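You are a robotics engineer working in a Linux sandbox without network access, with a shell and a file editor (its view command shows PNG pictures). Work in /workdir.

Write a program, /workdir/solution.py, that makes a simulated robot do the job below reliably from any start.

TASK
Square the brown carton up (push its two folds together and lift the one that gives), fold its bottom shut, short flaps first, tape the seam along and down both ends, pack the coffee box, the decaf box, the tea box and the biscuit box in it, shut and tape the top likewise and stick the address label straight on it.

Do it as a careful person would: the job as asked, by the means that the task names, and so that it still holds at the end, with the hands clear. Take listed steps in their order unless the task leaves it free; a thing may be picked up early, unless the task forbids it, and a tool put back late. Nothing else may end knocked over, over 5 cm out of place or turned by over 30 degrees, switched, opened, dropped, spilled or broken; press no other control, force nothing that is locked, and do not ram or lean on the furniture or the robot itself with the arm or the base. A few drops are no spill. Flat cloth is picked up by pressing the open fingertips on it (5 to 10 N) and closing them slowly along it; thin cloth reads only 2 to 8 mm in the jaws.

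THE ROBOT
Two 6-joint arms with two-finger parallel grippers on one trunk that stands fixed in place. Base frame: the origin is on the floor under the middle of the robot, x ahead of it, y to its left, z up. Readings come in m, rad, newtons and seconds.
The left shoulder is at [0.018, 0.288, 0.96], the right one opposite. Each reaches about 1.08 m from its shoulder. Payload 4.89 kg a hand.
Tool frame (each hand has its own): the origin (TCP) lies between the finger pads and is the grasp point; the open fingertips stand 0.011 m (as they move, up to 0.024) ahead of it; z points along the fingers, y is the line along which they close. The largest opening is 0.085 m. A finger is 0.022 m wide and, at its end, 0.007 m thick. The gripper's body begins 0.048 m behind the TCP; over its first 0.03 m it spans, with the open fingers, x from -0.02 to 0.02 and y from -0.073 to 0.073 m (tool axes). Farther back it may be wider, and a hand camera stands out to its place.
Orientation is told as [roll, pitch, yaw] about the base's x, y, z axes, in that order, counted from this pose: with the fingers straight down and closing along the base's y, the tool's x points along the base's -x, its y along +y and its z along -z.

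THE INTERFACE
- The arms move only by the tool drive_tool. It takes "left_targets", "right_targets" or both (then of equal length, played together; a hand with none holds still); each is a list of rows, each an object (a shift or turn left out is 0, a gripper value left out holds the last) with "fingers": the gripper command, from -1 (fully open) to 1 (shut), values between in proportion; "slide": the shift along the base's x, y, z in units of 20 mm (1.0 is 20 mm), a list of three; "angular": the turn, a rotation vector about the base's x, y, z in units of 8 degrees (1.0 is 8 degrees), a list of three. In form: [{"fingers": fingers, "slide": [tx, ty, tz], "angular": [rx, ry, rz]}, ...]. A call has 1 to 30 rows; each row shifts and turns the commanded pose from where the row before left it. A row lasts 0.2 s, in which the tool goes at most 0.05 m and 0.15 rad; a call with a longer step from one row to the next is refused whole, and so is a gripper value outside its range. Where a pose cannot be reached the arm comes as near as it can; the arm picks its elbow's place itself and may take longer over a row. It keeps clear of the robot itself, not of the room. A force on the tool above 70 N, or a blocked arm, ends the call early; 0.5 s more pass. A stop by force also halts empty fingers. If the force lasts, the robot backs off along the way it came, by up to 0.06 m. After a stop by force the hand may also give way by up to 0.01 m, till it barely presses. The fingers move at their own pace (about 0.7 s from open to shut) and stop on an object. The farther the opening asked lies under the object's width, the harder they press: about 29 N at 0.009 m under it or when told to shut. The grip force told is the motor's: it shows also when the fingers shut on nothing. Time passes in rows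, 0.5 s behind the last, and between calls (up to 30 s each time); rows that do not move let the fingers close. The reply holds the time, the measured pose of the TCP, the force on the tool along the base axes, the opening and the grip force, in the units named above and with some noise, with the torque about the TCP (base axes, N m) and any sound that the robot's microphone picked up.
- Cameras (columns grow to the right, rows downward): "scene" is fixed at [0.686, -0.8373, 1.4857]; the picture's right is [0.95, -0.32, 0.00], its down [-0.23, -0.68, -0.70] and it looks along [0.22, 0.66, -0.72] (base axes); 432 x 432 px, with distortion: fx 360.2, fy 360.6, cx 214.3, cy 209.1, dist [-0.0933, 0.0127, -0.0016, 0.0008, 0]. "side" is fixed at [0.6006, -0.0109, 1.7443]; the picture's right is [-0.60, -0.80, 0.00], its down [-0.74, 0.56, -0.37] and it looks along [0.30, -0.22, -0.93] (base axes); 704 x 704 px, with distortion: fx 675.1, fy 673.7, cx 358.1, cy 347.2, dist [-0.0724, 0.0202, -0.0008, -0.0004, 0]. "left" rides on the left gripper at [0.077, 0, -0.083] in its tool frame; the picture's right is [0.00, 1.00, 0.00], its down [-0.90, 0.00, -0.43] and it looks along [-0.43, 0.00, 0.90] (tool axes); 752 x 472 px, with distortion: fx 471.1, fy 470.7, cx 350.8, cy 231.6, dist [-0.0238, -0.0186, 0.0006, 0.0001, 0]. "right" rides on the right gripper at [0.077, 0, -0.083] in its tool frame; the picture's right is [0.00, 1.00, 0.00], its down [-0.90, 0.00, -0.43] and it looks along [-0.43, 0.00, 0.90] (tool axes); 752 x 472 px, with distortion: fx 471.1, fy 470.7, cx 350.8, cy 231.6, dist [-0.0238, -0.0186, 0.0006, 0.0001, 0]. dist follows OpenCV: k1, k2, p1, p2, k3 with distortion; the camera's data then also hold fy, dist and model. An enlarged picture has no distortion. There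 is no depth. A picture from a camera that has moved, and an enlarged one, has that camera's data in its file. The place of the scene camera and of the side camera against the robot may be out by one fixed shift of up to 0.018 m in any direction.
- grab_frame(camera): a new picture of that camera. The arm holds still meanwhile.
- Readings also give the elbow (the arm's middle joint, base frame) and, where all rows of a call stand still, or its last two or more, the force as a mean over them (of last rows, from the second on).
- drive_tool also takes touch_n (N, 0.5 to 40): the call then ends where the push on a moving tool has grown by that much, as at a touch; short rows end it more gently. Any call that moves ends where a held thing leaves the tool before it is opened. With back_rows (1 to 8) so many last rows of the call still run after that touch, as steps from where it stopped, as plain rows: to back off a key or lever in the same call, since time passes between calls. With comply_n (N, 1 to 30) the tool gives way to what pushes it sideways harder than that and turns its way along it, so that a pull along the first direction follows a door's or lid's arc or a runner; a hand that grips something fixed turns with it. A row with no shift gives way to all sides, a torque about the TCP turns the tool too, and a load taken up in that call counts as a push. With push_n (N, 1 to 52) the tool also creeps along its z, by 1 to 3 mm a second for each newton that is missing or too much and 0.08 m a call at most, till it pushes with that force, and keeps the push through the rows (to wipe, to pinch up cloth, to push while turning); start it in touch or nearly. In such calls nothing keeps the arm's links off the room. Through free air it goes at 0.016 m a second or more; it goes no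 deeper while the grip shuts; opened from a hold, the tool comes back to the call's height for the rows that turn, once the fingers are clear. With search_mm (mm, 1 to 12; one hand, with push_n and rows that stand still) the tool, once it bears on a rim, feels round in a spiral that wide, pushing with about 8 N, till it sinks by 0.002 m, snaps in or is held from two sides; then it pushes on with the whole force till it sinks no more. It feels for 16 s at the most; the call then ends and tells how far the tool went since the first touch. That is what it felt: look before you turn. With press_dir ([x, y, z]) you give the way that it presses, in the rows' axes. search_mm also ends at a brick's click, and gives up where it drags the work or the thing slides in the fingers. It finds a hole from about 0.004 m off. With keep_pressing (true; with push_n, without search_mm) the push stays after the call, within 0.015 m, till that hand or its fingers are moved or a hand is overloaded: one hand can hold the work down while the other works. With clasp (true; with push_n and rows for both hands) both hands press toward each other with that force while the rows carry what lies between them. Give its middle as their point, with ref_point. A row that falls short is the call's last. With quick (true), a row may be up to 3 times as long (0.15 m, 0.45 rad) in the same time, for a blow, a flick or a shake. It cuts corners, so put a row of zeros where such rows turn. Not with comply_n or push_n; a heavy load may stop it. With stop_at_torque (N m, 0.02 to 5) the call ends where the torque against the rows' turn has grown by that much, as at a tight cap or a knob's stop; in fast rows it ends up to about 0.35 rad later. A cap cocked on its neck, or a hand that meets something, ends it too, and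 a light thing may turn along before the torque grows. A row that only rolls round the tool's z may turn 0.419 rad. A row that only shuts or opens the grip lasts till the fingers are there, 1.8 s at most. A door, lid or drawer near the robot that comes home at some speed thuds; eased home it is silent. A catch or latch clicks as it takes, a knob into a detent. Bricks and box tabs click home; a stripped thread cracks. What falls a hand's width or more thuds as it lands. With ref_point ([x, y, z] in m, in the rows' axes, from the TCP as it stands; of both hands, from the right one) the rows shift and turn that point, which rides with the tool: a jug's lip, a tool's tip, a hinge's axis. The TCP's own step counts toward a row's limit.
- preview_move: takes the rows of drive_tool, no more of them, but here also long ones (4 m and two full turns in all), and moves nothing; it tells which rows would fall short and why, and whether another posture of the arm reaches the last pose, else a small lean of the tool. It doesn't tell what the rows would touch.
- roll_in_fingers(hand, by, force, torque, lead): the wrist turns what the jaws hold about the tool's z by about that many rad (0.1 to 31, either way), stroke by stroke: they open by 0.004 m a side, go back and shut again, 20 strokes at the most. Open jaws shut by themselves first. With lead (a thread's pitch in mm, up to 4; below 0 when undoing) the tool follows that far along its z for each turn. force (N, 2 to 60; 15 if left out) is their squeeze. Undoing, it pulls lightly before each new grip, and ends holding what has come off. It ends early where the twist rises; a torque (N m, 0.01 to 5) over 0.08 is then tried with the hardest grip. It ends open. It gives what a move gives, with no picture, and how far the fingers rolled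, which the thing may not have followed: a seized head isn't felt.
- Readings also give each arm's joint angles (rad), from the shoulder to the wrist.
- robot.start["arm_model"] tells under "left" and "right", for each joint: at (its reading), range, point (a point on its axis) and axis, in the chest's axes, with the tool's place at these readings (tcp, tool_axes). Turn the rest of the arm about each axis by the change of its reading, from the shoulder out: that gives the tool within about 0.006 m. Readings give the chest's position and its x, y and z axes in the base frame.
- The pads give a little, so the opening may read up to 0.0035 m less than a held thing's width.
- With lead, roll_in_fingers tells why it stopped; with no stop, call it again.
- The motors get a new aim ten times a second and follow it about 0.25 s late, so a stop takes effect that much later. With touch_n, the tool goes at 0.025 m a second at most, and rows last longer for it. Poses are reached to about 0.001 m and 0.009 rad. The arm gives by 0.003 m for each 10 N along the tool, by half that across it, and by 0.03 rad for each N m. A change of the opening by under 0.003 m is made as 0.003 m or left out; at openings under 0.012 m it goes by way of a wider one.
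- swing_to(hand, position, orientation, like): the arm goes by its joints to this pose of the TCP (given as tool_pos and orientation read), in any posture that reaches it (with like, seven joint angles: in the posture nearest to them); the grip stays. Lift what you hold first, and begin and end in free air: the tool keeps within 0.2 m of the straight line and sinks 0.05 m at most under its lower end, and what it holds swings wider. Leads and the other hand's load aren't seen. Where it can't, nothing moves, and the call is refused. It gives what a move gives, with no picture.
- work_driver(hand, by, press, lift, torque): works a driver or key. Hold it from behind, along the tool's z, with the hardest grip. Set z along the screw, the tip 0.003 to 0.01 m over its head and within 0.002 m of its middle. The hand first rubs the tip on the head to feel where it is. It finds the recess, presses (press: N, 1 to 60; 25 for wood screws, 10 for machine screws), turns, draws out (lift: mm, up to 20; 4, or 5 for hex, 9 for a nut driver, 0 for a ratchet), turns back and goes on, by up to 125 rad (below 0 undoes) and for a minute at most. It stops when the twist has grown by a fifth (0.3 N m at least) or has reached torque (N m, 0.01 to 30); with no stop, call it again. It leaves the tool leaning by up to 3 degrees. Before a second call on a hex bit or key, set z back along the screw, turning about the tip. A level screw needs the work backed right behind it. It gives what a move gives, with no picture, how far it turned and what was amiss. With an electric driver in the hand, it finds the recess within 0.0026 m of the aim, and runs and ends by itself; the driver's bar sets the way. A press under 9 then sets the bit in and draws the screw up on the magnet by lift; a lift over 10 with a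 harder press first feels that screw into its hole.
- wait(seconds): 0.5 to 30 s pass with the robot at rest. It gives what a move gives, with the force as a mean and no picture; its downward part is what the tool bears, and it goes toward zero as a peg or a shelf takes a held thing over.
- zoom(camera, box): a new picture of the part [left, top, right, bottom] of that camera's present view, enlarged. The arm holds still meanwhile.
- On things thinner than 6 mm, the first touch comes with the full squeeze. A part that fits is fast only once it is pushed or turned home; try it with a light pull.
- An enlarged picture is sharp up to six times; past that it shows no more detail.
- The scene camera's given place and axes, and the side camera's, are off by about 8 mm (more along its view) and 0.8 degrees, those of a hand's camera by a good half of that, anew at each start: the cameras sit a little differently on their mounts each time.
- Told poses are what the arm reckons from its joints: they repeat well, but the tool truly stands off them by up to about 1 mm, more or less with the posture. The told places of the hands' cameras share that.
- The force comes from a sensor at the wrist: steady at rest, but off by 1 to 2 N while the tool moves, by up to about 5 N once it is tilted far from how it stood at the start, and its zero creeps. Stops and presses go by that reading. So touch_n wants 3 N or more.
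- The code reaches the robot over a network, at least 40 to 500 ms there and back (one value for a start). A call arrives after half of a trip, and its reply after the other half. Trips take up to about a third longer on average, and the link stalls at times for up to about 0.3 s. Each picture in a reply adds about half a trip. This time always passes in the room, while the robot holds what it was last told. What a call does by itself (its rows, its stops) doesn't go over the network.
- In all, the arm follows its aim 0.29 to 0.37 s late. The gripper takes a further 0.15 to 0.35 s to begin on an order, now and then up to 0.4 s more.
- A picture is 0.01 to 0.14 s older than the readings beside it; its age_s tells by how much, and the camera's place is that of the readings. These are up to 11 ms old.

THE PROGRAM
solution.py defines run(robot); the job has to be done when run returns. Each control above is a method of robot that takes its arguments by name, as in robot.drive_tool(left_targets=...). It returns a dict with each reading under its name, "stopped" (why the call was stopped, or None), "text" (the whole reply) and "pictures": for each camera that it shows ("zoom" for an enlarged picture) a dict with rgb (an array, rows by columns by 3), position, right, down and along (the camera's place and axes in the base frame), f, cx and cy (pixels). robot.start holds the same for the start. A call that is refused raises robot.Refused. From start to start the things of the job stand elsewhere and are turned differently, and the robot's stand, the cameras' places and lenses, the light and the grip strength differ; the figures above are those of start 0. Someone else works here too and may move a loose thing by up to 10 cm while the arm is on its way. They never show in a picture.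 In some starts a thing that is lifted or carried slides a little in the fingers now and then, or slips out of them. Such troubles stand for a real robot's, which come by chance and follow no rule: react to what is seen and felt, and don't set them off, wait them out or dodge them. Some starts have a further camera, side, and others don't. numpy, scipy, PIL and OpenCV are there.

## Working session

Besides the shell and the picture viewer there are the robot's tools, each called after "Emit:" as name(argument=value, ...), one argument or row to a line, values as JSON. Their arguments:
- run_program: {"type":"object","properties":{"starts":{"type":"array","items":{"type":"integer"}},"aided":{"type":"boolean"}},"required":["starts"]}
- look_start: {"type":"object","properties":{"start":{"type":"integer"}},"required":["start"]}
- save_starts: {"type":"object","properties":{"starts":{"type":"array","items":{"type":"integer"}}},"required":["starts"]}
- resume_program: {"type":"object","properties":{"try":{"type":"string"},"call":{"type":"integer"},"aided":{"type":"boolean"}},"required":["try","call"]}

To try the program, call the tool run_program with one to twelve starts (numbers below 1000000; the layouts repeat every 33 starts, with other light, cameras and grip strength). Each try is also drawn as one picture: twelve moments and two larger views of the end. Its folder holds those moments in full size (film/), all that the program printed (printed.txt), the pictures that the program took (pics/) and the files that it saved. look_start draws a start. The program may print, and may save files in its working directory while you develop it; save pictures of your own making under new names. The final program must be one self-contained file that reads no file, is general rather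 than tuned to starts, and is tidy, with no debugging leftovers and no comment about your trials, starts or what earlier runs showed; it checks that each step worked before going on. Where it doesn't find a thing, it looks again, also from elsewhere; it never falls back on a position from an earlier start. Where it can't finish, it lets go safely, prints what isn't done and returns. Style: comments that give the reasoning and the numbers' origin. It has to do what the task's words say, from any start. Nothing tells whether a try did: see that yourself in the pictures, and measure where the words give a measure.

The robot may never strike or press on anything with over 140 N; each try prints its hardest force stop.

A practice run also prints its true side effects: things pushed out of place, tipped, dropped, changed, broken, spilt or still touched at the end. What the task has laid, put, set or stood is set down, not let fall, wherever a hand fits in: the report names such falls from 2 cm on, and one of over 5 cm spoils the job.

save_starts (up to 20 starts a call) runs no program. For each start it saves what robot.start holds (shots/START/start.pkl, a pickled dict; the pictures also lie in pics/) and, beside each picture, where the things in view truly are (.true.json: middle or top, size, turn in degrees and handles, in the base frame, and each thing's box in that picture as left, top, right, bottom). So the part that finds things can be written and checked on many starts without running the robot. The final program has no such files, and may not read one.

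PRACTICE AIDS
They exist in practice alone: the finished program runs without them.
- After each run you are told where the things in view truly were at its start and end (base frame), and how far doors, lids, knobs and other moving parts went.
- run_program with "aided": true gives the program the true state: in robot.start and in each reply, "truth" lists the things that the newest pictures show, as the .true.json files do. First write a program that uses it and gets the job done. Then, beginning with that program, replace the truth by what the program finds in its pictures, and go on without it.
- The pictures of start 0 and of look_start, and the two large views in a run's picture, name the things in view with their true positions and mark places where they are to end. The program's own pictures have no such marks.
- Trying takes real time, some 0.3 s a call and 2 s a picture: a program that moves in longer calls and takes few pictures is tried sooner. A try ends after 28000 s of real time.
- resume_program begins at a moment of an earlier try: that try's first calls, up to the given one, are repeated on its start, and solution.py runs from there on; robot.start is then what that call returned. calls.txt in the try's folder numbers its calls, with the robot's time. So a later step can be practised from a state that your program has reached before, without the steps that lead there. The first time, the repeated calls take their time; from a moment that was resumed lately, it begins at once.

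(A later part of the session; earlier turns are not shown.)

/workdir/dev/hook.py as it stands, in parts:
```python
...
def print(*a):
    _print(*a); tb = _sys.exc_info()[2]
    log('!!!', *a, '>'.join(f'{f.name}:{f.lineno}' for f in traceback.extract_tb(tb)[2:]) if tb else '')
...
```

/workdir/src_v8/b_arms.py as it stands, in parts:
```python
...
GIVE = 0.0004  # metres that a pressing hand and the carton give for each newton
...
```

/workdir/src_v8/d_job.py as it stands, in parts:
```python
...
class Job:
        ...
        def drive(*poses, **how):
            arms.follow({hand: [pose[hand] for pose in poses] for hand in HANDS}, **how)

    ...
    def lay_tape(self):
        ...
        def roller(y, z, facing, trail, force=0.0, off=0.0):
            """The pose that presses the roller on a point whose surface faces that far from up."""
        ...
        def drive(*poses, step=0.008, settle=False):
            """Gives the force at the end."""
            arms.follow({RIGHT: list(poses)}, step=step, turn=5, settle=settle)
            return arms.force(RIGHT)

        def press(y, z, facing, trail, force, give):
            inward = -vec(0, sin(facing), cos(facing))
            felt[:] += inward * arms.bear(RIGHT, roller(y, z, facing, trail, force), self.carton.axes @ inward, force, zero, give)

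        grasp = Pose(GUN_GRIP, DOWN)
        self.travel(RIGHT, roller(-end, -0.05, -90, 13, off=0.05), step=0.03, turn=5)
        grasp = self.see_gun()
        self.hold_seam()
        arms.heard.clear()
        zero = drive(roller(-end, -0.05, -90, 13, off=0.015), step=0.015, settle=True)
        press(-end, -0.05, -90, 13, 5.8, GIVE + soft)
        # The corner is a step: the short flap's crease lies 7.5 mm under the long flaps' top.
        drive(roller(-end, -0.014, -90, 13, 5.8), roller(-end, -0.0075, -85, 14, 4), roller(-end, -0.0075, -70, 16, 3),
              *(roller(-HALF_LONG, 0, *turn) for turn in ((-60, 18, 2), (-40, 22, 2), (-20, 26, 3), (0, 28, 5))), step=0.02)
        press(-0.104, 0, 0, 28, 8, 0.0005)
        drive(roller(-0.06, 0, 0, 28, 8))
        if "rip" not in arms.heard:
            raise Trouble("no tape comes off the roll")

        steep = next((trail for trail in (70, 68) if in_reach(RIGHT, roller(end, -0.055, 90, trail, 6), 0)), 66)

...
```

```bash
cd /workdir && cat src/b_arms.py
```

```text
# ---------------------------------------------------------------- the arms

# Link lengths, first-joint positions and joint ranges (rad) from the robot's arm model.
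UPPER_ARM, FOREARM, WRIST_OFFSET, WRIST, TOOL = 0.4254, 0.392, 0.134, 0.1, 0.242
SHOULDER = {hand: vec(0.06, 0.42 * SIDE[hand], 0.96) for hand in HANDS}
JOINT_LOW = vec(-2.95, -1.64, 0.05, -1.13, 0.15, -2.95)  # the wrist stays off its singularity
JOINT_HIGH = vec(2.95, 1.94, 2.84, 4.74, 2.95, 2.95)
ARM_MARGIN = 0.03  # the robot itself keeps its arms about this far apart
GIVE = 0.0004  # metres that a pressing hand and the carton give for each newton

Posture = namedtuple("Posture", "q slack elbow bend wrist normal")


def posture(hand, pose):
    """Joint angles (rad), spare reach and link positions of the elbow-up arm at a pose."""
    s = -SIDE[hand]
    z = pose.R[:, 2]
    wrist = pose.p - TOOL * z - SHOULDER[hand]
    heading = (math.atan2(wrist[1], wrist[0])
               - s * math.asin(min(1.0, WRIST_OFFSET / math.hypot(wrist[0], wrist[1]))))
    out = vec(math.cos(heading), math.sin(heading), 0)
    normal = s * np.cross(Z, out)
    q5 = math.acos(np.clip(z @ normal, -1, 1))
    pitch = math.atan2(-z @ out, -z[2])
    link = math.cos(pitch) * out - math.sin(pitch) * Z
    bend = wrist - WRIST * link
    reach = math.hypot(bend @ out, bend[2])
    q3 = math.acos(np.clip((reach ** 2 - UPPER_ARM ** 2 - FOREARM ** 2) / (2 * UPPER_ARM * FOREARM), -1, 1))
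    q2 = math.atan2(bend @ out, bend[2]) - math.atan2(FOREARM * math.sin(q3), UPPER_ARM + FOREARM * math.cos(q3))
    q4 = (q2 + q3 - pitch + 1.337) % (2 * math.pi) - 1.337
    q6 = s * math.atan2(-pose.R[:, 0] @ np.cross(z, link), -pose.R[:, 0] @ link)
    elbow = UPPER_ARM * (math.sin(q2) * out + math.cos(q2) * Z)
    return Posture(vec(s * heading, q2, q3, q4, q5, q6), UPPER_ARM + FOREARM - reach,
                   elbow + SHOULDER[hand], bend + SHOULDER[hand], wrist + SHOULDER[hand], normal)


def pose_from_joints(hand, q, opening=None):
    s = -SIDE[hand]
    out = vec(math.cos(s * q[0]), math.sin(s * q[0]), 0)
    normal = s * np.cross(Z, out)
    pitch = q[1] + q[2] - q[3]
    link = math.cos(pitch) * out - math.sin(pitch) * Z
    wrist = (SHOULDER[hand] + WRIST * link + WRIST_OFFSET * normal
             + UPPER_ARM * (math.sin(q[1]) * out + math.cos(q[1]) * Z)
             + FOREARM * (math.sin(q[1] + q[2]) * out + math.cos(q[1] + q[2]) * Z))
    z = normal * math.cos(q[4]) - (math.sin(pitch) * out + math.cos(pitch) * Z) * math.sin(q[4])
    x = -math.cos(q[5]) * link - math.sin(s * q[5]) * np.cross(z, link)
    return Pose(wrist + TOOL * z, np.c_[x, np.cross(z, x), z], opening)


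def in_reach(hand, pose, spare=0.012):
    arm = posture(hand, pose)
    return arm.slack > spare and bool(np.all(arm.q > JOINT_LOW) and np.all(arm.q < JOINT_HIGH))


def leaning_to_reach(hand, points, axes, opening, most=45):
    """The axes, tilted toward the shoulder no more than it takes to reach all the points."""
    back = SHOULDER[hand] - np.mean(points, axis=0)
    for tilt in range(0, most + 1, 3):
        tilted = rot(np.cross(Z, back), tilt) @ axes
        if all(in_reach(hand, tip_at(point, tilted, opening)) for point in points):
            return tilted
    raise Trouble(f"the {hand} arm does not reach {np.round(points[0], 2)}")


def rod(start, end, radius):
    """A row of balls that stands for a rounded rod."""
    count = int(np.linalg.norm(np.subtract(end, start)) / (0.8 * radius)) + 2
    return np.c_[np.linspace(start, end, count), np.full(count, radius)]


def placed(balls, origin, axes):
    return np.c_[balls[:, :3] @ axes.T + origin, balls[:, 3]]


def hand_balls(opening):
    """The gripper with its camera, in the tool's axes."""
    tip = tip_length(opening)
    parts = [rod((0, 0, -0.23), (0, 0, -0.1), 0.04), rod((0, -0.02, -0.07), (0, 0.02, -0.07), 0.022),
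             [(0.08, 0, -0.102, 0.026)], rod((-0.042, 0, -0.11), (-0.042, 0, -0.095), 0.017)]
    knuckle = np.interp(opening, [0, OPEN], [0.043, 0.056])
    for s in (1, -1):
        parts += [rod((0, s * knuckle, -0.08), (0, s * knuckle, -0.055), 0.02),
                  rod((0, s * knuckle, -0.05), (0, s * (opening / 2 + 0.014), tip - 0.047), 0.017),
                  rod((0, s * (opening / 2 + 0.004), tip - 0.04), (0, s * (opening / 2 + 0.003), tip - 0.009), 0.009)]
    return np.vstack(parts)


def arm_balls(hand, pose, load=None):
    """The whole arm at a pose, with what it carries (balls in the tool's axes)."""
    arm = posture(hand, pose)
    inward, link = arm.normal, (arm.wrist - arm.bend) / WRIST
    forearm_end = arm.bend - 0.127 * inward
    gripper = hand_balls(pose.w) if load is None else np.vstack([hand_balls(pose.w), load])
    return np.vstack([rod(SHOULDER[hand] + 0.138 * inward, arm.elbow + 0.138 * inward, 0.056),
                      rod(arm.elbow, arm.elbow + 0.15 * inward, 0.06), rod(arm.elbow, forearm_end, 0.044),
                      [(*forearm_end, 0.066)], rod(forearm_end, arm.bend, 0.044),
                      rod(arm.bend - 0.025 * link, arm.wrist + 0.015 * link, 0.046),
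                      placed(gripper, pose.p, pose.R)])


def ball_gap(first, second):
    distance = np.linalg.norm(first[:, None, :3] - second[None, :, :3], axis=2)
    return float((distance - first[:, 3:] - second[:, 3]).min())


class Arms:
    """Drives both hands through absolute poses and keeps track of what the robot was told."""

    def __init__(self, robot):
        self.robot, self.reply = robot, robot.start
        self.aim = {hand: self.pose(hand)._replace(w=OPEN) for hand in HANDS}
        self.load = dict.fromkeys(HANDS)  # balls of what each hand carries
        self.empty = {}                   # the opening under which that is gone
        self.lost_at = None               # where a hand was when it last lost something
        self.pressing = {}                # hands that are to keep bearing on the work
        self.heard = set()                # sounds, since this was last emptied

    def pose(self, hand):
        turn = Rotation.from_euler("xyz", self.reply[f"{hand}_orientation"]).as_matrix()
        return Pose(np.array(self.reply[f"{hand}_tool_pos"]), turn @ DOWN, self.opening(hand))

    def force(self, hand):
        return np.array(self.reply[f"{hand}_wrist_force"])

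    def opening(self, hand):
        return self.reply[f"{hand}_gripper_width"]

    def follow(self, paths, step=0.04, turn=7.0, touch=None, settle=False):
        """Drive hands through lists of poses together. Tells whether a touch ended it.

        step and turn are the most that one row (0.2 s) may go, so they set the speed.
        With settle, rows of rest are added, over which the robot averages the force.
        """
        for hand in paths:
            self.pressing.pop(hand, None)
        count = max(map(len, paths.values()))
        paths = {hand: list(path) + [path[-1]] * (count - len(path)) for hand, path in paths.items()}
        rows = self._split(paths, step, turn)
        rows += rows[-1:] * (3 if settle else 0)
        interruptions = 0
        while rows:
            batch, rows = rows[:30], rows[30:]
            stop = self._send(batch, touch)
            if stop is None:
                continue
            if "force on the tool changed" in stop:
                self._press_again()
                return True
            # Two parted fingers that leave a surface are reported as having lost something, and a
            # row that passes near the other arm can fall short; both only need carrying on.
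            interruptions += 1
            if not ("held thing" in stop or "out of reach" in stop) or interruptions > 5:
                raise Trouble(stop)
            self._press_again()
            rest = batch[int(re.search(r"row (\d+)", stop).group(1)) - 1:] + rows or batch[-1:]
            rows = self._split({hand: [row[hand] for row in rest] for hand in paths}, step, turn)
        return False

    def go(self, hand, pose, **how):
        return self.follow({hand: [pose]}, **how)

    def shift(self, hand, by, **how):
        return self.go(hand, moved(self.aim[hand], by), **how)

    def grip(self, hand, opening):
        self.go(hand, self.aim[hand]._replace(w=opening))
        return self.opening(hand)

    def feel(self, hand, expected, way, within=0.016, force=4.0):
        """Feel along a way for a surface expected at a pose. Gives how much farther it lay, or None."""
        if not self.follow({hand: [moved(expected, -way * within), moved(expected, way * within)]}, step=0.004, touch=force):
            return None
        return float((self.aim[hand].p - expected.p) @ way)

    def bear(self, hand, pose, way, force, zero, give=GIVE, tries=5):
        """Go to a pose, then along a way until the hand presses with a force, and keep pressing.

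        zero is the force reading in free air. Gives how far the pose had to be corrected.
        """
        extra = 0.0
        for attempt in range(tries):
            self.go(hand, moved(pose, way * extra), step=0.006, settle=True)
            missing = force - (zero - self.force(hand)) @ way
            if abs(missing) < max(0.8, 0.15 * force) or attempt == tries - 1:
                break
            extra += np.clip(missing * give, -0.006, 0.006)
        if missing > 0.6 * force:
            raise Trouble(f"the {hand} hand finds nothing to press on")
        self.pressing[hand] = self.aim[hand]
        return extra

    def take(self, hand, width, opening, balls):
        """Close the jaws to an opening. Tells whether they stop on a thing of that width, which is then carried.

        The pads give up to 2 mm on these things, and empty jaws end within 1 mm of what is asked.
        """
        self.empty[hand] = max(width - 0.003, opening + 0.0015)
        if self.empty[hand] < self.grip(hand, opening) < width + 0.003:
            self.load[hand] = balls
        return self.load[hand] is not None

    def _press_again(self):
        """A stop makes both arms yield, so a hand that was pressing has to lean in again."""
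        if self.pressing:
            self._send([dict(self.pressing)], None)

    def _split(self, paths, step, turn):
        rows, last = [], {hand: self.aim[hand] for hand in paths}
        for goal in zip(*paths.values()):
            goal = {hand: pose if pose.w is not None else pose._replace(w=last[hand].w)
                    for hand, pose in zip(paths, goal)}
            shifts = {hand: goal[hand].p - last[hand].p for hand in paths}
            turns = {hand: rotvec(goal[hand].R @ last[hand].R.T) for hand in paths}
            count = max(1, *(math.ceil(max(np.linalg.norm(shifts[hand]) / step,
                                           np.linalg.norm(turns[hand]) / math.radians(turn))) for hand in paths))
            for share in np.arange(1, count + 1) / count:
                rows.append({hand: Pose(last[hand].p + shifts[hand] * share,
                                        Rotation.from_rotvec(turns[hand] * share).as_matrix() @ last[hand].R,
                                        goal[hand].w) for hand in paths})
            last = goal
        return rows

    def _send(self, batch, touch):
        """One call of the robot. Gives the reason why it ended early, or None."""
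        call = {} if touch is None else {"touch_n": touch}
        for hand in batch[0]:
            poses = [self.aim[hand]] + [row[hand] for row in batch]
            call[f"{hand}_targets"] = [{"slide": ((pose.p - last.p) / 0.02).tolist(),
                                        "angular": (np.degrees(rotvec(pose.R @ last.R.T)) / 8).tolist(),
                                        **({"fingers": 1 - 2 * pose.w / OPEN} if pose.w != last.w else {})}
                                       for last, pose in zip(poses, poses[1:])]
        self.reply = self.robot.drive_tool(**call)
        self.aim.update(batch[-1])
        lines = self.reply["text"].splitlines()
        self.heard.update(word for line in lines if line.startswith("heard") for word in re.findall(r"\w+", line))
        stop = next((line for line in lines if line.startswith("stopped") or "out of reach" in line), None)
        if stop:  # the robot now takes the measured poses for the commanded ones
            for hand in HANDS if self.reply["stopped"] else batch[0]:
                self.aim[hand] = self.pose(hand)._replace(w=self.aim[hand].w)
        for hand in HANDS:
            if self.load[hand] is not None and (stop and "held thing" in stop and f"({hand}" in stop
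                                                or self.opening(hand) < self.empty[hand]):
                self.load[hand], self.lost_at = None, self.pose(hand).p
                raise Trouble(f"the {hand} hand has lost what it carried")
        return stop

    def apart(self, hand, pose):
        """The gap that the other arm leaves to a hand at a pose."""
        return ball_gap(arm_balls(hand, pose._replace(w=self.aim[hand].w if pose.w is None else pose.w), self.load[hand]),
                        arm_balls(OTHER[hand], self.aim[OTHER[hand]], self.load[OTHER[hand]]))

    def route(self, hand, goal, obstacles, margin=0.012):
        """Poses that lead to the goal clear of the obstacles and the other arm, or None.

        The joints move evenly from pose to pose, which keeps them within their ranges. Where
        the direct way is blocked, both ends are lifted, and then also drawn toward the shoulder.
        """
        start = self.aim[hand]
        goal = goal if goal.w is not None else goal._replace(w=start.w)
        other = arm_balls(OTHER[hand], self.aim[OTHER[hand]], self.load[OTHER[hand]])
        widest = max(start.w, goal.w) if self.load[hand] is None else self.opening(hand)

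        def gaps(pose):
            balls = arm_balls(hand, pose._replace(w=widest), self.load[hand])
            return vec(ball_gap(balls, other) - 0.02, *(block.gap(balls) for block in obstacles))

        def between(first, second):
            q0, q1 = posture(hand, first).q, posture(hand, second).q
            count = int(max(np.abs(q1 - q0).max() / 0.08, np.linalg.norm(second.p - first.p) / 0.03)) + 1
            return [pose_from_joints(hand, q, goal.w) for q in np.linspace(q0, q1, count + 1)[1:]]

        def raised(pose, height, drawn):
            point = pose.p + drawn * unit((SHOULDER[hand] - pose.p) * (1, 1, 0))
            point[2] = max(point[2], height)
            axes = leaning_to_reach(hand, [point + pose.R[:, 2] * tip_length(goal.w)], pose.R, goal.w)
            return Pose(point, axes, goal.w)

        if not in_reach(hand, goal, 0.004):
            return None
        # An end that already lies closer than the margin may keep that distance.
        needed = np.minimum(margin, np.minimum(gaps(start), gaps(goal)) - 0.003)
        low = min(start.p[2], goal.p[2])
        for drawn, lift in itertools.product(((0, 0), (0.12, 0), (0, 0.12), (0.12, 0.12), (0.25, 0.25)),
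                                             (0, 0.05, 0.1, 0.16, 0.22, 0.3, 0.38)):
            try:
                stops = [start, raised(start, low + lift, 0), raised(start, low + lift, drawn[0]),
                         raised(goal, low + lift, drawn[1]), raised(goal, low + lift, 0), goal]
            except Trouble:
                continue
            path = [pose for first, second in zip(stops, stops[1:])
                    if np.linalg.norm(first.p - second.p) > 1e-6 or not np.allclose(first.R, second.R)
                    for pose in between(first, second)]
            if all(np.all(gaps(pose) >= needed) for pose in path):
                return path[:-1] + [goal]
        return None
```

```bash
cd /workdir && ls runs | tail -20; ls runs/063* ; sed -n 1,5p runs/063_start404/log.txt | cut -c1-400
```

```text
060_start318
060_start321
060_start324
060_start327
060_start331
060_start335
061_start335
062_start404
062_start413
062_start415
062_start416
062_start418
062_start419
062_start421
062_start422
062_start424
062_start425
062_start427
062_start428
063_start404
calls.txt
film
film.png
log.txt
pics
printed.txt
solution.py
state_0.pkl
state_1.pkl
state_2.pkl
state_3.pkl
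state_4.pkl
state_5.pkl
state_6.pkl
state_7.pkl
truths.pkl
=== step 0 find the things at call 0 cpu 1 real 0
[1] t4 look>travel:1007 L[690 255 1105]e[0 0 0]F[0 -1 -0]w85.3
[2] PIC left survey>look:1031
[3] t11 look>travel:1007 L[640 -25 1088]e[-0 0 -0]F[1 -0 0]w85.3
[4] PIC left survey>look:1031
```

```bash
cd /workdir && grep -n -E "^\[(11[6-9]|12[0-9]|17[0-9]|22[5-9]|23[0-5]|40[0-9]|41[0-1])\]" runs/063_start404/log.txt | cut -c1-260
```

```text
140:[116] t337 hold_seam>travel:1007 L[644 -83 1016]e[0 0 -1]F[0 -2 0]w64.0 R[740 -325 1054]e[-1 1 -0]F[1 -2 -2]w22.0T[9 41 34]
141:[117] t339 lay_tape>hold_seam:1620 L[644 -84 942]e[0 -0 5]F[-0 -1 11]w66.8 R[739 -324 1055]e[-1 1 0]F[1 -2 -2]w22.0T[8 41 36]
142:[118] t341 hold_seam>bear:352 L[644 -84 937]e[1 -1 7]F[-0 -2 15]w68.4 R[739 -324 1055]e[-1 1 0]F[0 -2 -2]w22.0T[8 41 32]
143:[119] t343 hold_seam>bear:352 L[644 -84 936]e[0 -0 10]F[-1 -2 21]w70.0 R[739 -324 1055]e[-1 1 0]F[1 -2 -3]w22.0T[9 39 34]
144:[120] t345 lay_tape>drive:1786 L[644 -84 936]e[0 -0 10]F[-1 -2 20]w70.0 R[726 -293 1053]e[-1 0 0]F[0 -2 -3]w22.0T[12 34 34]
145:[121] t347 press>bear:352 L[644 -83 936]e[-0 0 10]F[-2 -1 21]w70.0 R[719 -272 1052]e[-0 -0 -0]F[2 -6 -2]w22.0T[-41 15 47]
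146:[122] t349 press>bear:352 L[644 -83 936]e[-0 1 10]F[-3 1 20]w70.4 R[718 -271 1053]e[-1 -0 0]F[2 -7 -3]w22.0T[-47 13 42]
147:[123] t350 press>bear:352 L[644 -83 936]e[-0 1 10]F[-3 0 20]w70.4 R[717 -270 1053]e[-1 -1 1]F[2 -8 -2]w22.4T[-51 15 29]
148:[124] t353 lay_tape>drive:1786 L[644 -84 937]e[1 -1 11]F[1 -4 21]w69.6 R[695 -216 1106]e[-1 1 1]F[1 -5 2]w22.0T[-40 12 45] >> heard: rip
149:[125] t355 press>bear:352 L[645 -84 937]e[1 -1 11]F[0 -4 21]w69.2 R[692 -210 1105]e[-1 1 2]F[2 -4 5]w22.4T[-40 1 58]
150:[126] t357 lay_tape>drive:1786 L[645 -84 937]e[1 -1 11]F[0 -4 20]w69.2 R[676 -169 1105]e[-1 1 2]F[2 -4 5]w22.4T[-31 2 47] >> heard: rip
151:[127] t359 seal>lay_tape:1823 L[643 -84 961]e[-0 -0 -5]F[-0 -1 0]w64.0 R[676 -169 1105]e[-1 1 3]F[1 -3 0]w22.0T[-5 27 44] >> stopped in row 4 (left hand): the held thing left the tool; 
152:[128] t360 lay_tape>_press_aga:375 R[676 -170 1105]e[-1 0 3]F[-0 -2 6]w22.0T[-12 18 33]
153:[129] t361 seal>lay_tape:1823 L[644 -83 966]e[0 0 0]F[-0 -1 -1]w64.0 R[676 -170 1105]e[-1 0 3]F[-1 -2 8]w22.0T[-26 9 34]
200:[170] t475 lay_tape>hold_seam:1620 L[644 -82 939]e[-0 0 3]F[-0 -2 5]w64.3 R[740 -324 1055]e[0 0 0]F[1 -3 -4]w22.0T[11 32 42]
201:[171] t477 hold_seam>bear:352 L[644 -82 938]e[0 -0 9]F[-2 -1 17]w67.2 R[740 -324 1055]e[0 0 1]F[1 -3 -3]w22.0T[11 34 47]
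202:[172] t478 hold_seam>bear:352 L[644 -83 938]e[0 -0 11]F[-2 -1 21]w68.4 R[740 -324 1055]e[0 0 1]F[1 -3 -3]w22.0T[12 32 45]
203:[173] t480 lay_tape>drive:1786 L[644 -82 938]e[0 -0 11]F[-1 -1 21]w68.4 R[728 -290 1057]e[-0 0 1]F[2 -2 -3]w22.0T[19 29 33]
204:[174] t483 press>bear:352 L[644 -82 937]e[0 -0 10]F[-2 0 21]w68.8 R[720 -270 1057]e[-0 -1 1]F[2 -6 -3]w22.0T[-37 8 31]
205:[175] t485 press>bear:352 L[644 -82 937]e[0 -0 10]F[-2 1 21]w68.8 R[719 -269 1057]e[0 -1 1]F[3 -8 -2]w22.4T[-42 1 34]
206:[176] t487 lay_tape>drive:1786 L[644 -83 937]e[1 -0 10]F[-1 -0 21]w68.4 R[696 -215 1109]e[-1 0 1]F[2 -4 1]w22.0T[-22 7 47] >> heard: rip
207:[177] t489 press>bear:352 L[644 -83 937]e[1 -0 10]F[-1 -0 20]w68.4 R[694 -209 1108]e[-0 -0 2]F[2 -5 4]w22.4T[-41 -9 61]
208:[178] t491 lay_tape>drive:1786 L[644 -83 937]e[0 -0 10]F[-1 -0 20]w68.4 R[677 -168 1108]e[-0 0 2]F[1 -3 3]w22.4T[-30 3 39] >> heard: rip
209:[179] t493 seal>lay_tape:1823 L[643 -82 963]e[-1 0 -4]F[-1 -1 -0]w64.3 R[678 -168 1109]e[-0 0 3]F[1 -2 -1]w22.0T[1 15 34] >> stopped in row 4 (left hand): the held thing left the tool; 
261:[225] t614 hold_seam>bear:352 L[644 -82 937]e[-0 -0 11]F[-1 -1 20]w68.8 R[740 -324 1055]e[-0 -0 0]F[1 -3 -4]w22.0T[15 29 46]
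262:[226] t615 hold_seam>bear:352 L[644 -82 938]e[-0 -0 13]F[-1 -0 22]w69.2 R[740 -324 1055]e[-0 -0 0]F[1 -3 -3]w22.0T[13 31 46]
263:[227] t617 lay_tape>drive:1786 L[644 -82 938]e[0 -0 13]F[-2 -1 22]w69.2 R[728 -292 1054]e[-0 -0 0]F[1 -3 -3]w22.0T[16 35 42]
264:[228] t620 press>bear:352 L[644 -82 937]e[0 0 12]F[-2 0 22]w69.6 R[720 -272 1054]e[0 -1 1]F[2 -6 -3]w22.0T[-38 8 31]
265:[229] t621 press>bear:352 L[644 -82 937]e[0 0 12]F[-2 1 23]w69.6 R[718 -268 1054]e[0 -1 1]F[2 -8 -2]w22.4T[-49 7 23]
266:[230] t623 press>bear:352 L[644 -81 937]e[-0 1 12]F[-3 2 22]w69.6 R[718 -268 1055]e[0 -2 1]F[2 -8 -2]w22.4T[-51 5 24]
267:[231] t625 lay_tape>drive:1786 L[644 -82 937]e[0 -0 12]F[-0 -2 22]w69.2 R[696 -214 1107]e[-0 -0 2]F[1 -4 2]w22.0T[-26 17 48] >> heard: rip, rip
268:[232] t627 press>bear:352 L[644 -82 937]e[0 -0 12]F[-1 -1 22]w69.2 R[693 -208 1106]e[0 -0 2]F[1 -4 4]w22.0T[-32 8 48]
269:[233] t629 lay_tape>drive:1786 L[644 -82 937]e[0 -0 12]F[-0 -2 22]w69.2 R[675 -167 1106]e[-1 0 2]F[1 -3 4]w22.0T[-26 3 39] >> heard: rip
270:[234] t631 seal>lay_tape:1823 L[643 -82 962]e[-1 -0 -3]F[-1 -2 -1]w64.3 R[675 -167 1106]e[-1 0 2]F[0 -3 0]w22.0T[1 17 36] >> stopped in row 4 (left hand): the held thing left the tool; 
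271:[235] t632 lay_tape>_press_aga:375 R[676 -167 1106]e[0 -0 3]F[0 -3 5]w22.0T[-23 10 38]
476:[400] t1112 hold_seam>bear:352 L[649 -92 862]e[1 -1 9]F[1 -4 20]w69.2 R[732 -338 983]e[-0 -0 0]F[0 -3 -4]w22.0T[16 25 41]
477:[401] t1113 hold_seam>bear:352 L[649 -92 862]e[1 -1 11]F[0 -3 23]w70.4 R[732 -338 984]e[-1 0 1]F[0 -3 -3]w22.0T[15 28 42]
478:[402] t1115 lay_tape>drive:1786 L[649 -93 862]e[0 -1 11]F[0 -3 23]w70.8 R[721 -305 980]e[-1 -0 0]F[1 -2 -4]w22.0T[19 25 40]
479:[403] t1118 press>bear:352 L[649 -93 862]e[0 -1 11]F[0 -3 23]w70.8 R[714 -285 980]e[-1 -1 1]F[2 -6 -4]w22.0T[-30 10 49]
480:[404] t1119 press>bear:352 L[649 -93 862]e[0 -1 11]F[-0 -3 23]w70.8 R[713 -282 980]e[-0 -1 1]F[2 -7 -4]w22.4T[-40 0 48]
481:[405] t1121 press>bear:352 L[649 -93 862]e[0 -1 11]F[-0 -3 23]w70.8 R[712 -281 981]e[-1 -1 1]F[2 -7 -5]w22.4T[-41 -7 44]
482:[406] t1122 press>bear:352 L[649 -93 862]e[0 -1 11]F[0 -3 23]w70.8 R[712 -280 981]e[0 -2 1]F[1 -8 -3]w22.4T[-48 4 33]
483:[407] t1125 lay_tape>drive:1786 L[649 -93 862]e[0 -1 11]F[0 -3 23]w70.8 R[693 -225 1032]e[-0 0 1]F[1 -3 -3]w22.0T[23 32 51] >> heard: rip, rip
484:[408] t1127 press>bear:352 L[649 -93 862]e[0 -1 11]F[0 -4 23]w70.8 R[691 -219 1032]e[-1 0 2]F[1 -4 -1]w22.0T[3 15 55]
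485:[409] t1128 press>bear:352 L[649 -93 862]e[0 -1 11]F[1 -4 22]w70.8 R[691 -218 1031]e[-1 1 3]F[1 -2 6]w22.0T[-8 11 50]
486:[410] t1130 lay_tape>drive:1786 L[649 -93 862]e[0 -1 11]F[1 -4 22]w70.8 R[676 -178 1030]e[-1 -1 3]F[2 -4 3]w22.0T[-26 2 52] >> heard: rip
487:[411] t1132 seal>lay_tape:1823 L[648 -91 885]e[-1 0 -5]F[-0 -1 1]w64.3 R[676 -178 1030]e[-0 -1 3]F[1 -4 -1]w22.0T[6 15 53] >> stopped in row 4 (left hand): the held thing left the tool; 
```

```bash
cd /workdir && cat dev/build.py | head -80; sed -n 1045,1117p src/d_job.py
```

```text
"""build.py final | dev [--eyes] [--from RUN STEP] [--last K] [--exp file]"""
import sys,glob,re,base64,pickle,py_compile
a=sys.argv[1:]
src=''.join(open(f).read() for f in sorted(glob.glob('/workdir/src/[a-z]_*.py')))
if a[0]=='dev':
    D=dict(truth='--eyes' not in a,call=0,state='',first=0,last=int(a[a.index('--last')+1]) if '--last' in a else 99)
    if '--from' in a:
        r,k=a[a.index('--from')+1:][:2]; d=glob.glob(f'/workdir/runs/{r}*')[0]
        D['call']=int(re.search(rf'=== step {k} .* at call (\d+)',open(d+'/log.txt').read()).group(1)); D['first']=int(k)
        D['state']=base64.b64encode(open(f'{d}/state_{k}.pkl','rb').read()).decode()
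        print('resume',d,'call',D['call'])
    if '--pic' in a:
        r,k=a[a.index('--pic')+1:][:2]; d=glob.glob(f'/workdir/runs/{r}*')[0]; T=pickle.load(open(d+'/truths.pkl','rb'))
        D['call']=int(k); D['state']=base64.b64encode(T[int(k)]['job']).decode(); D['first']=int(a[a.index('--first')+1]) if '--first' in a else 0
        print('resume',d,'call',k)
    L=pickle.load(open('/workdir/dev/lay2.pkl','rb')); L={i:dict(edge=float(l['edge']),left=float(l['left']),right=float(l['right']),flat=[float(x) for x in l['flat']]) for i,l in L.items()}
    src+=open('/workdir/dev/hook.py').read()+f'\nDEV={D!r}\nLAYOUTS={L!r}\n'
    if '--exp' in a: src+=open(a[a.index('--exp')+1]).read()
if a[0]=='final': src=re.sub(r'(?m)^ *self\.last = .*\n','',src)
open('/workdir/solution.py','w').write(src); py_compile.compile('/workdir/solution.py',doraise=True)
        arms.shift(other, Z * 0.05)
        seen = self.see_label(other, seat, [corners((-half, half), (-LABEL_LONG / 2, LABEL_LONG / 2), [top])])
        if seen is None or not seen.near(seat, 0.02, 5):
            print("The label does not seem to lie straight on the carton.")

    # ------------------------------------------------------------ the whole

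    def prepare(self):
        self.survey()
        self.spot = self.choose_spot()

    def steps(self):
        lying = Shape("lying")
        return [("find the things", self.prepare), ("square the carton", self.square),
                ("shut and tape the bottom", lambda: self.seal(132)),
                ("lay it on its side", lambda: self.tip_over(Shape("inverted", 90, 90, 90, 90), lying)),
                ("stand it upright", lambda: self.tip_over(lying, Shape("upright"))), ("pack the boxes", self.pack),
                ("shut and tape the top", lambda: self.seal(97)), ("stick the label on", self.stick_label)]

    def let_go(self):
        """Take the hands off the work, and put down what they still carry."""
        arms = self.arms
        arms.pressing.clear()
        for hand in HANDS:
            pose = arms.aim[hand]
            if pose.p[2] < self.eyes.height + 0.38:
                back = pose if arms.load[hand] is not None else moved(pose, -pose.R[:, 2] * 0.025)
                arms.follow({hand: [back, self.above(hand, back, 0.15)]}, step=0.015)
        if self.carried and arms.load[self.carried.hand] is not None:
            if self.carried.name == "gun":
                self.put_gun_back()
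            else:
                self.park_box([self.work_zone()])
        for hand in HANDS:
            self.rest(hand)

    def recover(self):
        """After a trouble: let go, find what has slipped from the fingers and fetch the gun home."""
        self.let_go()
        if self.carried and self.carried.name == "gun":
            self.restore_gun()
        elif self.carried:
            self.boxes[self.carried.name] = self.search_box(self.carried.name, self.arms.lost_at)
            self.carried = None

    def attempt(self, name, step):
        try:
            step()
            return True
        except (Trouble, self.arms.robot.Refused) as trouble:
            print(f"Could not {name}: {trouble}.")
            return False

    def carry_out(self, name, step):
        """Try a step until it works. No try begins with something in a hand, or with a box that is lost."""
        for _ in range(7):
            if self.attempt(name, step):
                return True
            if not any(self.attempt("recover", self.recover) for _ in range(3)) and self.carried:
                break
        return False

    def work(self):
        steps = self.steps()
        for index, (name, step) in enumerate(steps):
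            if not self.carry_out(name, step):
                return print("Not done: " + "; ".join(name for name, _ in steps[index:]) + ".")
        self.attempt("let go", self.let_go)
        print("All steps are done.")


def run(robot):
    Job(robot).work()
```

```bash
cd /workdir && sed -n 128,150p runs/063_start404/log.txt >/dev/null; grep -n -E "^\[(13[0-9]|14[0-6])\]" runs/063_start404/log.txt | cut -c1-250; echo; sed -n 120,128p runs/062_start404/calls.txt | cut -c1-300; ls runs/062_start404; ls -d runs/*/log.txt | wc -l
```

```text
154:[130] t366 lay_tape>travel:1007 L[721 -59 980]e[0 0 1]F[-5 -3 0]w0.0 R[676 -170 1105]e[-0 0 3]F[-0 -2 7]w22.0T[-29 10 35]
155:[131] t369 lay_tape>bear:352 L[722 -58 939]e[1 1 9]F[-7 -1 18]w0.0 R[676 -170 1105]e[-0 1 2]F[1 -2 6]w22.0T[-27 -3 42]
156:[132] t371 lay_tape>bear:352 L[722 -58 939]e[1 1 10]F[-8 2 22]w0.0 R[676 -170 1105]e[-0 1 2]F[2 -2 6]w22.0T[-27 -5 41]
157:[133] t372 lay_tape>drive:1786 L[722 -58 939]e[1 1 10]F[-8 1 22]w0.0 R[676 -170 1105]e[-0 1 2]F[2 -2 6]w22.0T[-25 -4 44]
158:[134] t373 press>bear:352 L[722 -58 939]e[1 1 10]F[-8 2 22]w0.0 R[676 -170 1105]e[-0 1 2]F[2 -2 6]w22.0T[-29 0 44]
159:[135] t376 lay_tape>drive:1786 L[722 -58 939]e[1 1 10]F[-7 1 22]w0.0 R[645 -97 1104]e[-1 -1 2]F[1 -4 5]w22.0T[-41 -4 47] >> heard: rip, rip
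160:[136] t378 press>bear:352 L[722 -58 939]e[1 1 10]F[-7 2 22]w0.0 R[645 -97 1104]e[-1 -0 2]F[1 -4 5]w22.0T[-38 -6 49]
161:[137] t381 lay_tape>drive:1786 L[723 -58 939]e[1 1 10]F[-6 1 22]w0.0 R[615 -23 1104]e[-1 -1 1]F[1 -4 6]w22.4T[-44 1 40] >> heard: rip, rip
162:[138] t382 press>bear:352 L[723 -58 939]e[1 1 10]F[-7 1 22]w0.0 R[615 -23 1104]e[-1 -1 2]F[1 -4 6]w22.4T[-41 -7 44]
163:[139] t389 lay_tape>drive:1786 L[723 -58 939]e[2 1 10]F[-6 1 22]w0.0 R[564 99 999]e[-1 -0 -1]F[1 -3 -3]w22.0T[25 38 42]
164:[140] t391 press>bear:352 L[723 -58 939]e[2 1 10]F[-6 1 22]w0.0 R[567 92 1002]e[-2 1 -1]F[-0 1 -3]w22.0T[49 47 40]
165:[141] t392 press>bear:352 L[723 -58 939]e[2 1 10]F[-6 1 22]w0.0 R[568 90 1002]e[-2 1 -0]F[-1 2 -2]w22.4T[58 54 38] >> heard: rip
166:[142] t395 lay_tape>drive:1786 L[723 -58 939]e[2 1 10]F[-6 1 22]w0.0 R[568 90 961]e[-2 1 -0]F[-1 1 -2]w22.4T[52 57 44] >> heard: rip
167:[143] t402 lay_tape>drive:1786 L[723 -58 939]e[2 1 10]F[-6 1 22]w0.0 R[664 -141 1172]e[-1 -0 -1]F[1 -2 -3]w22.0T[16 33 35] >> heard: snap
168:[144] t403 seal>lay_tape:1836 L[722 -59 969]e[1 0 0]F[-4 -2 0]w0.0
169:[145] t410 put_gun_ba>travel:1007 R[667 -606 896]e[-1 0 -1]F[1 -1 -4]w22.0T[28 36 22]
170:[146] t411 put_gun_ba>travel:1007 R[659 -621 893]e[-1 1 -2]F[1 -0 -3]w22.0T[21 42 15]

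120 344.7 s drive_tool
121 346.8 s drive_tool
122 349.0 s drive_tool
123 350.6 s drive_tool
124 352.3 s drive_tool
125 354.7 s drive_tool
126 356.6 s drive_tool
127 358.6 s drive_tool
128 360.5 s drive_tool
calls.txt
film
film.png
pics
printed.txt
solution.py
114
```

```bash
cd /workdir && python3 - <<'E'
import glob,re
for f in sorted(glob.glob('runs/05*/log.txt')+glob.glob('runs/06*/log.txt')):
    L=[l for l in open(f) if l.startswith('[')]
    out=[]
    for i,l in enumerate(L):
        if 'lay_tape>drive' in l and i>2 and 'press>bear' in L[i-1] and 'hold_seam' in ''.join(L[i-8:i]):
            j=i-1
            while 'press>bear' in L[j]: j-=1
            if 'hold_seam' not in L[j-1]: continue
            R=lambda s: re.search(r'R\[([^\]]*)\]e\[([^\]]*)\]F\[([^\]]*)\]w([\d.]+)T\[([^\]]*)\]',s).groups()
            z,p=R(L[j]),R(L[i-1])
            dF=[float(a)-float(b) for a,b in zip(p[2].split(),z[2].split())]
            dT=[float(a)-float(b) for a,b in zip(p[4].split(),z[4].split())]
            d=[float(a)-float(b) for a,b in zip(p[0].split(),z[0].split())]
            out.append(f"n{i-1-j} F{(dF[0]**2+dF[1]**2)**.5:.1f} T{(dT[0]**2+dT[1]**2)**.5:.0f} d{(d[0]**2+d[1]**2)**.5:.0f} w{p[3]} r{l.count('rip')}+{''.join(L[j:i]).count('rip')}")
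    if out: print(f.split('/')[1],' | '.join(out))
E
```

```text
055_start42 n2 F5.4 T73 d25 w22.4 r1+1 | n4 F6.3 T81 d32 w22.8 r1+1
055_start47 n2 F5.4 T75 d24 w22.1 r2+0 | n3 F5.4 T83 d28 w22.3 r1+1
055_start49 n2 F5.4 T88 d24 w21.9 r2+1 | n2 F4.5 T90 d24 w21.9 r1+1
055_start53 n2 F6.3 T90 d23 w21.9 r2+1 | n3 F5.4 T95 d27 w21.9 r1+1
055_start54 n2 F5.4 T71 d24 w22.0 r2+1 | n3 F5.8 T100 d29 w22.0 r1+1
055_start56 n2 F6.3 T83 d23 w21.9 r2+1 | n5 F6.3 T101 d27 w22.4 r2+1
055_start58 n2 F5.4 T90 d24 w22.0 r1+1 | n1 F5.4 T86 d20 w22.0 r1+1
055_start63 n3 F6.4 T90 d24 w21.9 r1+1 | n3 F5.1 T89 d27 w21.9 r1+1
055_start64 n2 F5.4 T82 d24 w22.5 r1+1 | n3 F5.1 T86 d27 w22.5 r1+1
055_start92 n2 F5.4 T86 d24 w22.1 r1+1 | n3 F5.4 T93 d26 w22.3 r1+1
055_start98 n3 F4.5 T100 d26 w22.0 r1+1 | n2 F5.4 T89 d22 w22.0 r1+1
057_start105 n3 F6.3 T101 d26 w22.1 r1+1 | n3 F6.1 T91 d24 w22.1 r1+1
057_start107 n3 F5.1 T74 d27 w22.4 r2+0 | n4 F5.1 T80 d29 w22.4 r2+1
057_start114 n2 F5.4 T80 d24 w22.0 r2+1 | n3 F6.1 T87 d28 w22.5 r1+1
057_start117 n5 F7.3 T91 d25 w22.1 r1+1 | n2 F5.1 T86 d22 w22.1 r1+1
057_start120 n2 F5.1 T92 d23 w22.0 r1+1 | n3 F4.5 T94 d24 w22.0 r1+1
057_start121 n2 F5.4 T89 d24 w22.1 r2+1 | n3 F5.4 T111 d25 w22.1 r1+1
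057_start123 n3 F6.3 T97 d25 w22.0 r1+1 | n3 F5.4 T100 d24 w22.0 r1+1
057_start125 n3 F5.8 T88 d25 w22.0 r2+1 | n3 F6.1 T101 d26 w22.4 r1+1
057_start128 n2 F6.3 T81 d24 w22.1 r2+1 | n3 F5.1 T92 d25 w22.4 r1+1
057_start130 n2 F6.1 T75 d23 w22.4 r2+1 | n3 F5.4 T79 d27 w22.4 r1+1
057_start131 n3 F5.4 T72 d25 w22.4 r2+1 | n3 F6.3 T77 d28 w22.9 r1+1
057_start99 n3 F6.3 T80 d26 w22.1 r2+0 | n4 F6.1 T85 d28 w22.5 r2+1
059_start199 n2 F6.1 T86 d25 w22.0 r2+1 | n4 F6.3 T90 d27 w22.4 r1+1
059_start214 n4 F6.3 T76 d30 w22.8 r2+0 | n4 F5.1 T76 d30 w22.8 r1+1
059_start215 n2 F5.1 T88 d24 w22.0 r2+1 | n2 F5.0 T89 d22 w22.0 r1+1
059_start217 n3 F5.4 T91 d26 w22.1 r2+1 | n3 F5.4 T98 d26 w22.1 r1+1
059_start218 n3 F6.3 T95 d27 w22.0 r1+1 | n2 F5.4 T84 d27 w22.0 r1+1
059_start221 n3 F5.8 T91 d25 w22.1 r2+1 | n2 F5.4 T92 d24 w22.1 r1+1
059_start223 n3 F6.3 T94 d24 w22.4 r1+1 | n2 F5.4 T92 d27 w22.0 r1+1
059_start225 n3 F5.4 T82 d25 w22.0 r1+1 | n3 F5.4 T87 d27 w22.4 r1+1
059_start226 n2 F5.1 T84 d25 w22.0 r1+1 | n3 F5.1 T99 d27 w22.0 r1+1
059_start227 n4 F5.8 T106 d25 w21.8 r1+1 | n3 F5.4 T107 d26 w21.8 r1+1
059_start228 n3 F5.1 T91 d27 w22.1 r1+1 | n3 F5.4 T85 d26 w22.1 r1+1
059_start230 n2 F5.4 T73 d24 w22.4 r2+0 | n3 F6.1 T77 d27 w22.4 r1+1
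063_start404 n3 F6.3 T66 d25 w22.4 r1+0 | n2 F6.1 T67 d23 w22.4 r1+0 | n3 F5.1 T73 d26 w22.4 r2+0 | n4 F6.0 T70 d27 w22.4 r2+0
```

```bash
cd /workdir && python3 - <<'E'
p='src/d_job.py'; s=open(p).read()
old='''        press(-end, -0.05, -90, 13, 5.8, GIVE + soft)
        # The corner is a step: the short flap's crease lies 7.5 mm under the long flaps' top.
        drive(roller(-end, -0.014, -90, 13, 5.8), roller(-end, -0.0075, -85, 14, 4),'''
new='''        force = 5.8
        press(-end, -0.05, -90, 13, force, GIVE + soft)
        # The tape is heard as it takes hold. Weak jaws yield first, and need up to 4 mm more.
        while "rip" not in arms.heard and force < 8:
            force += 1
            drive(roller(-end, -0.05, -90, 13, force), settle=True)
        # The corner is a step: the short flap's crease lies 7.5 mm under the long flaps' top.
        drive(roller(-end, -0.014, -90, 13, force), roller(-end, -0.0075, -85, 14, 4),'''
assert s.count(old)==1
open(p,'w').write(s.replace(old,new))
E
python3 dev/build.py dev --last 2 && echo built
```

```text
built
```

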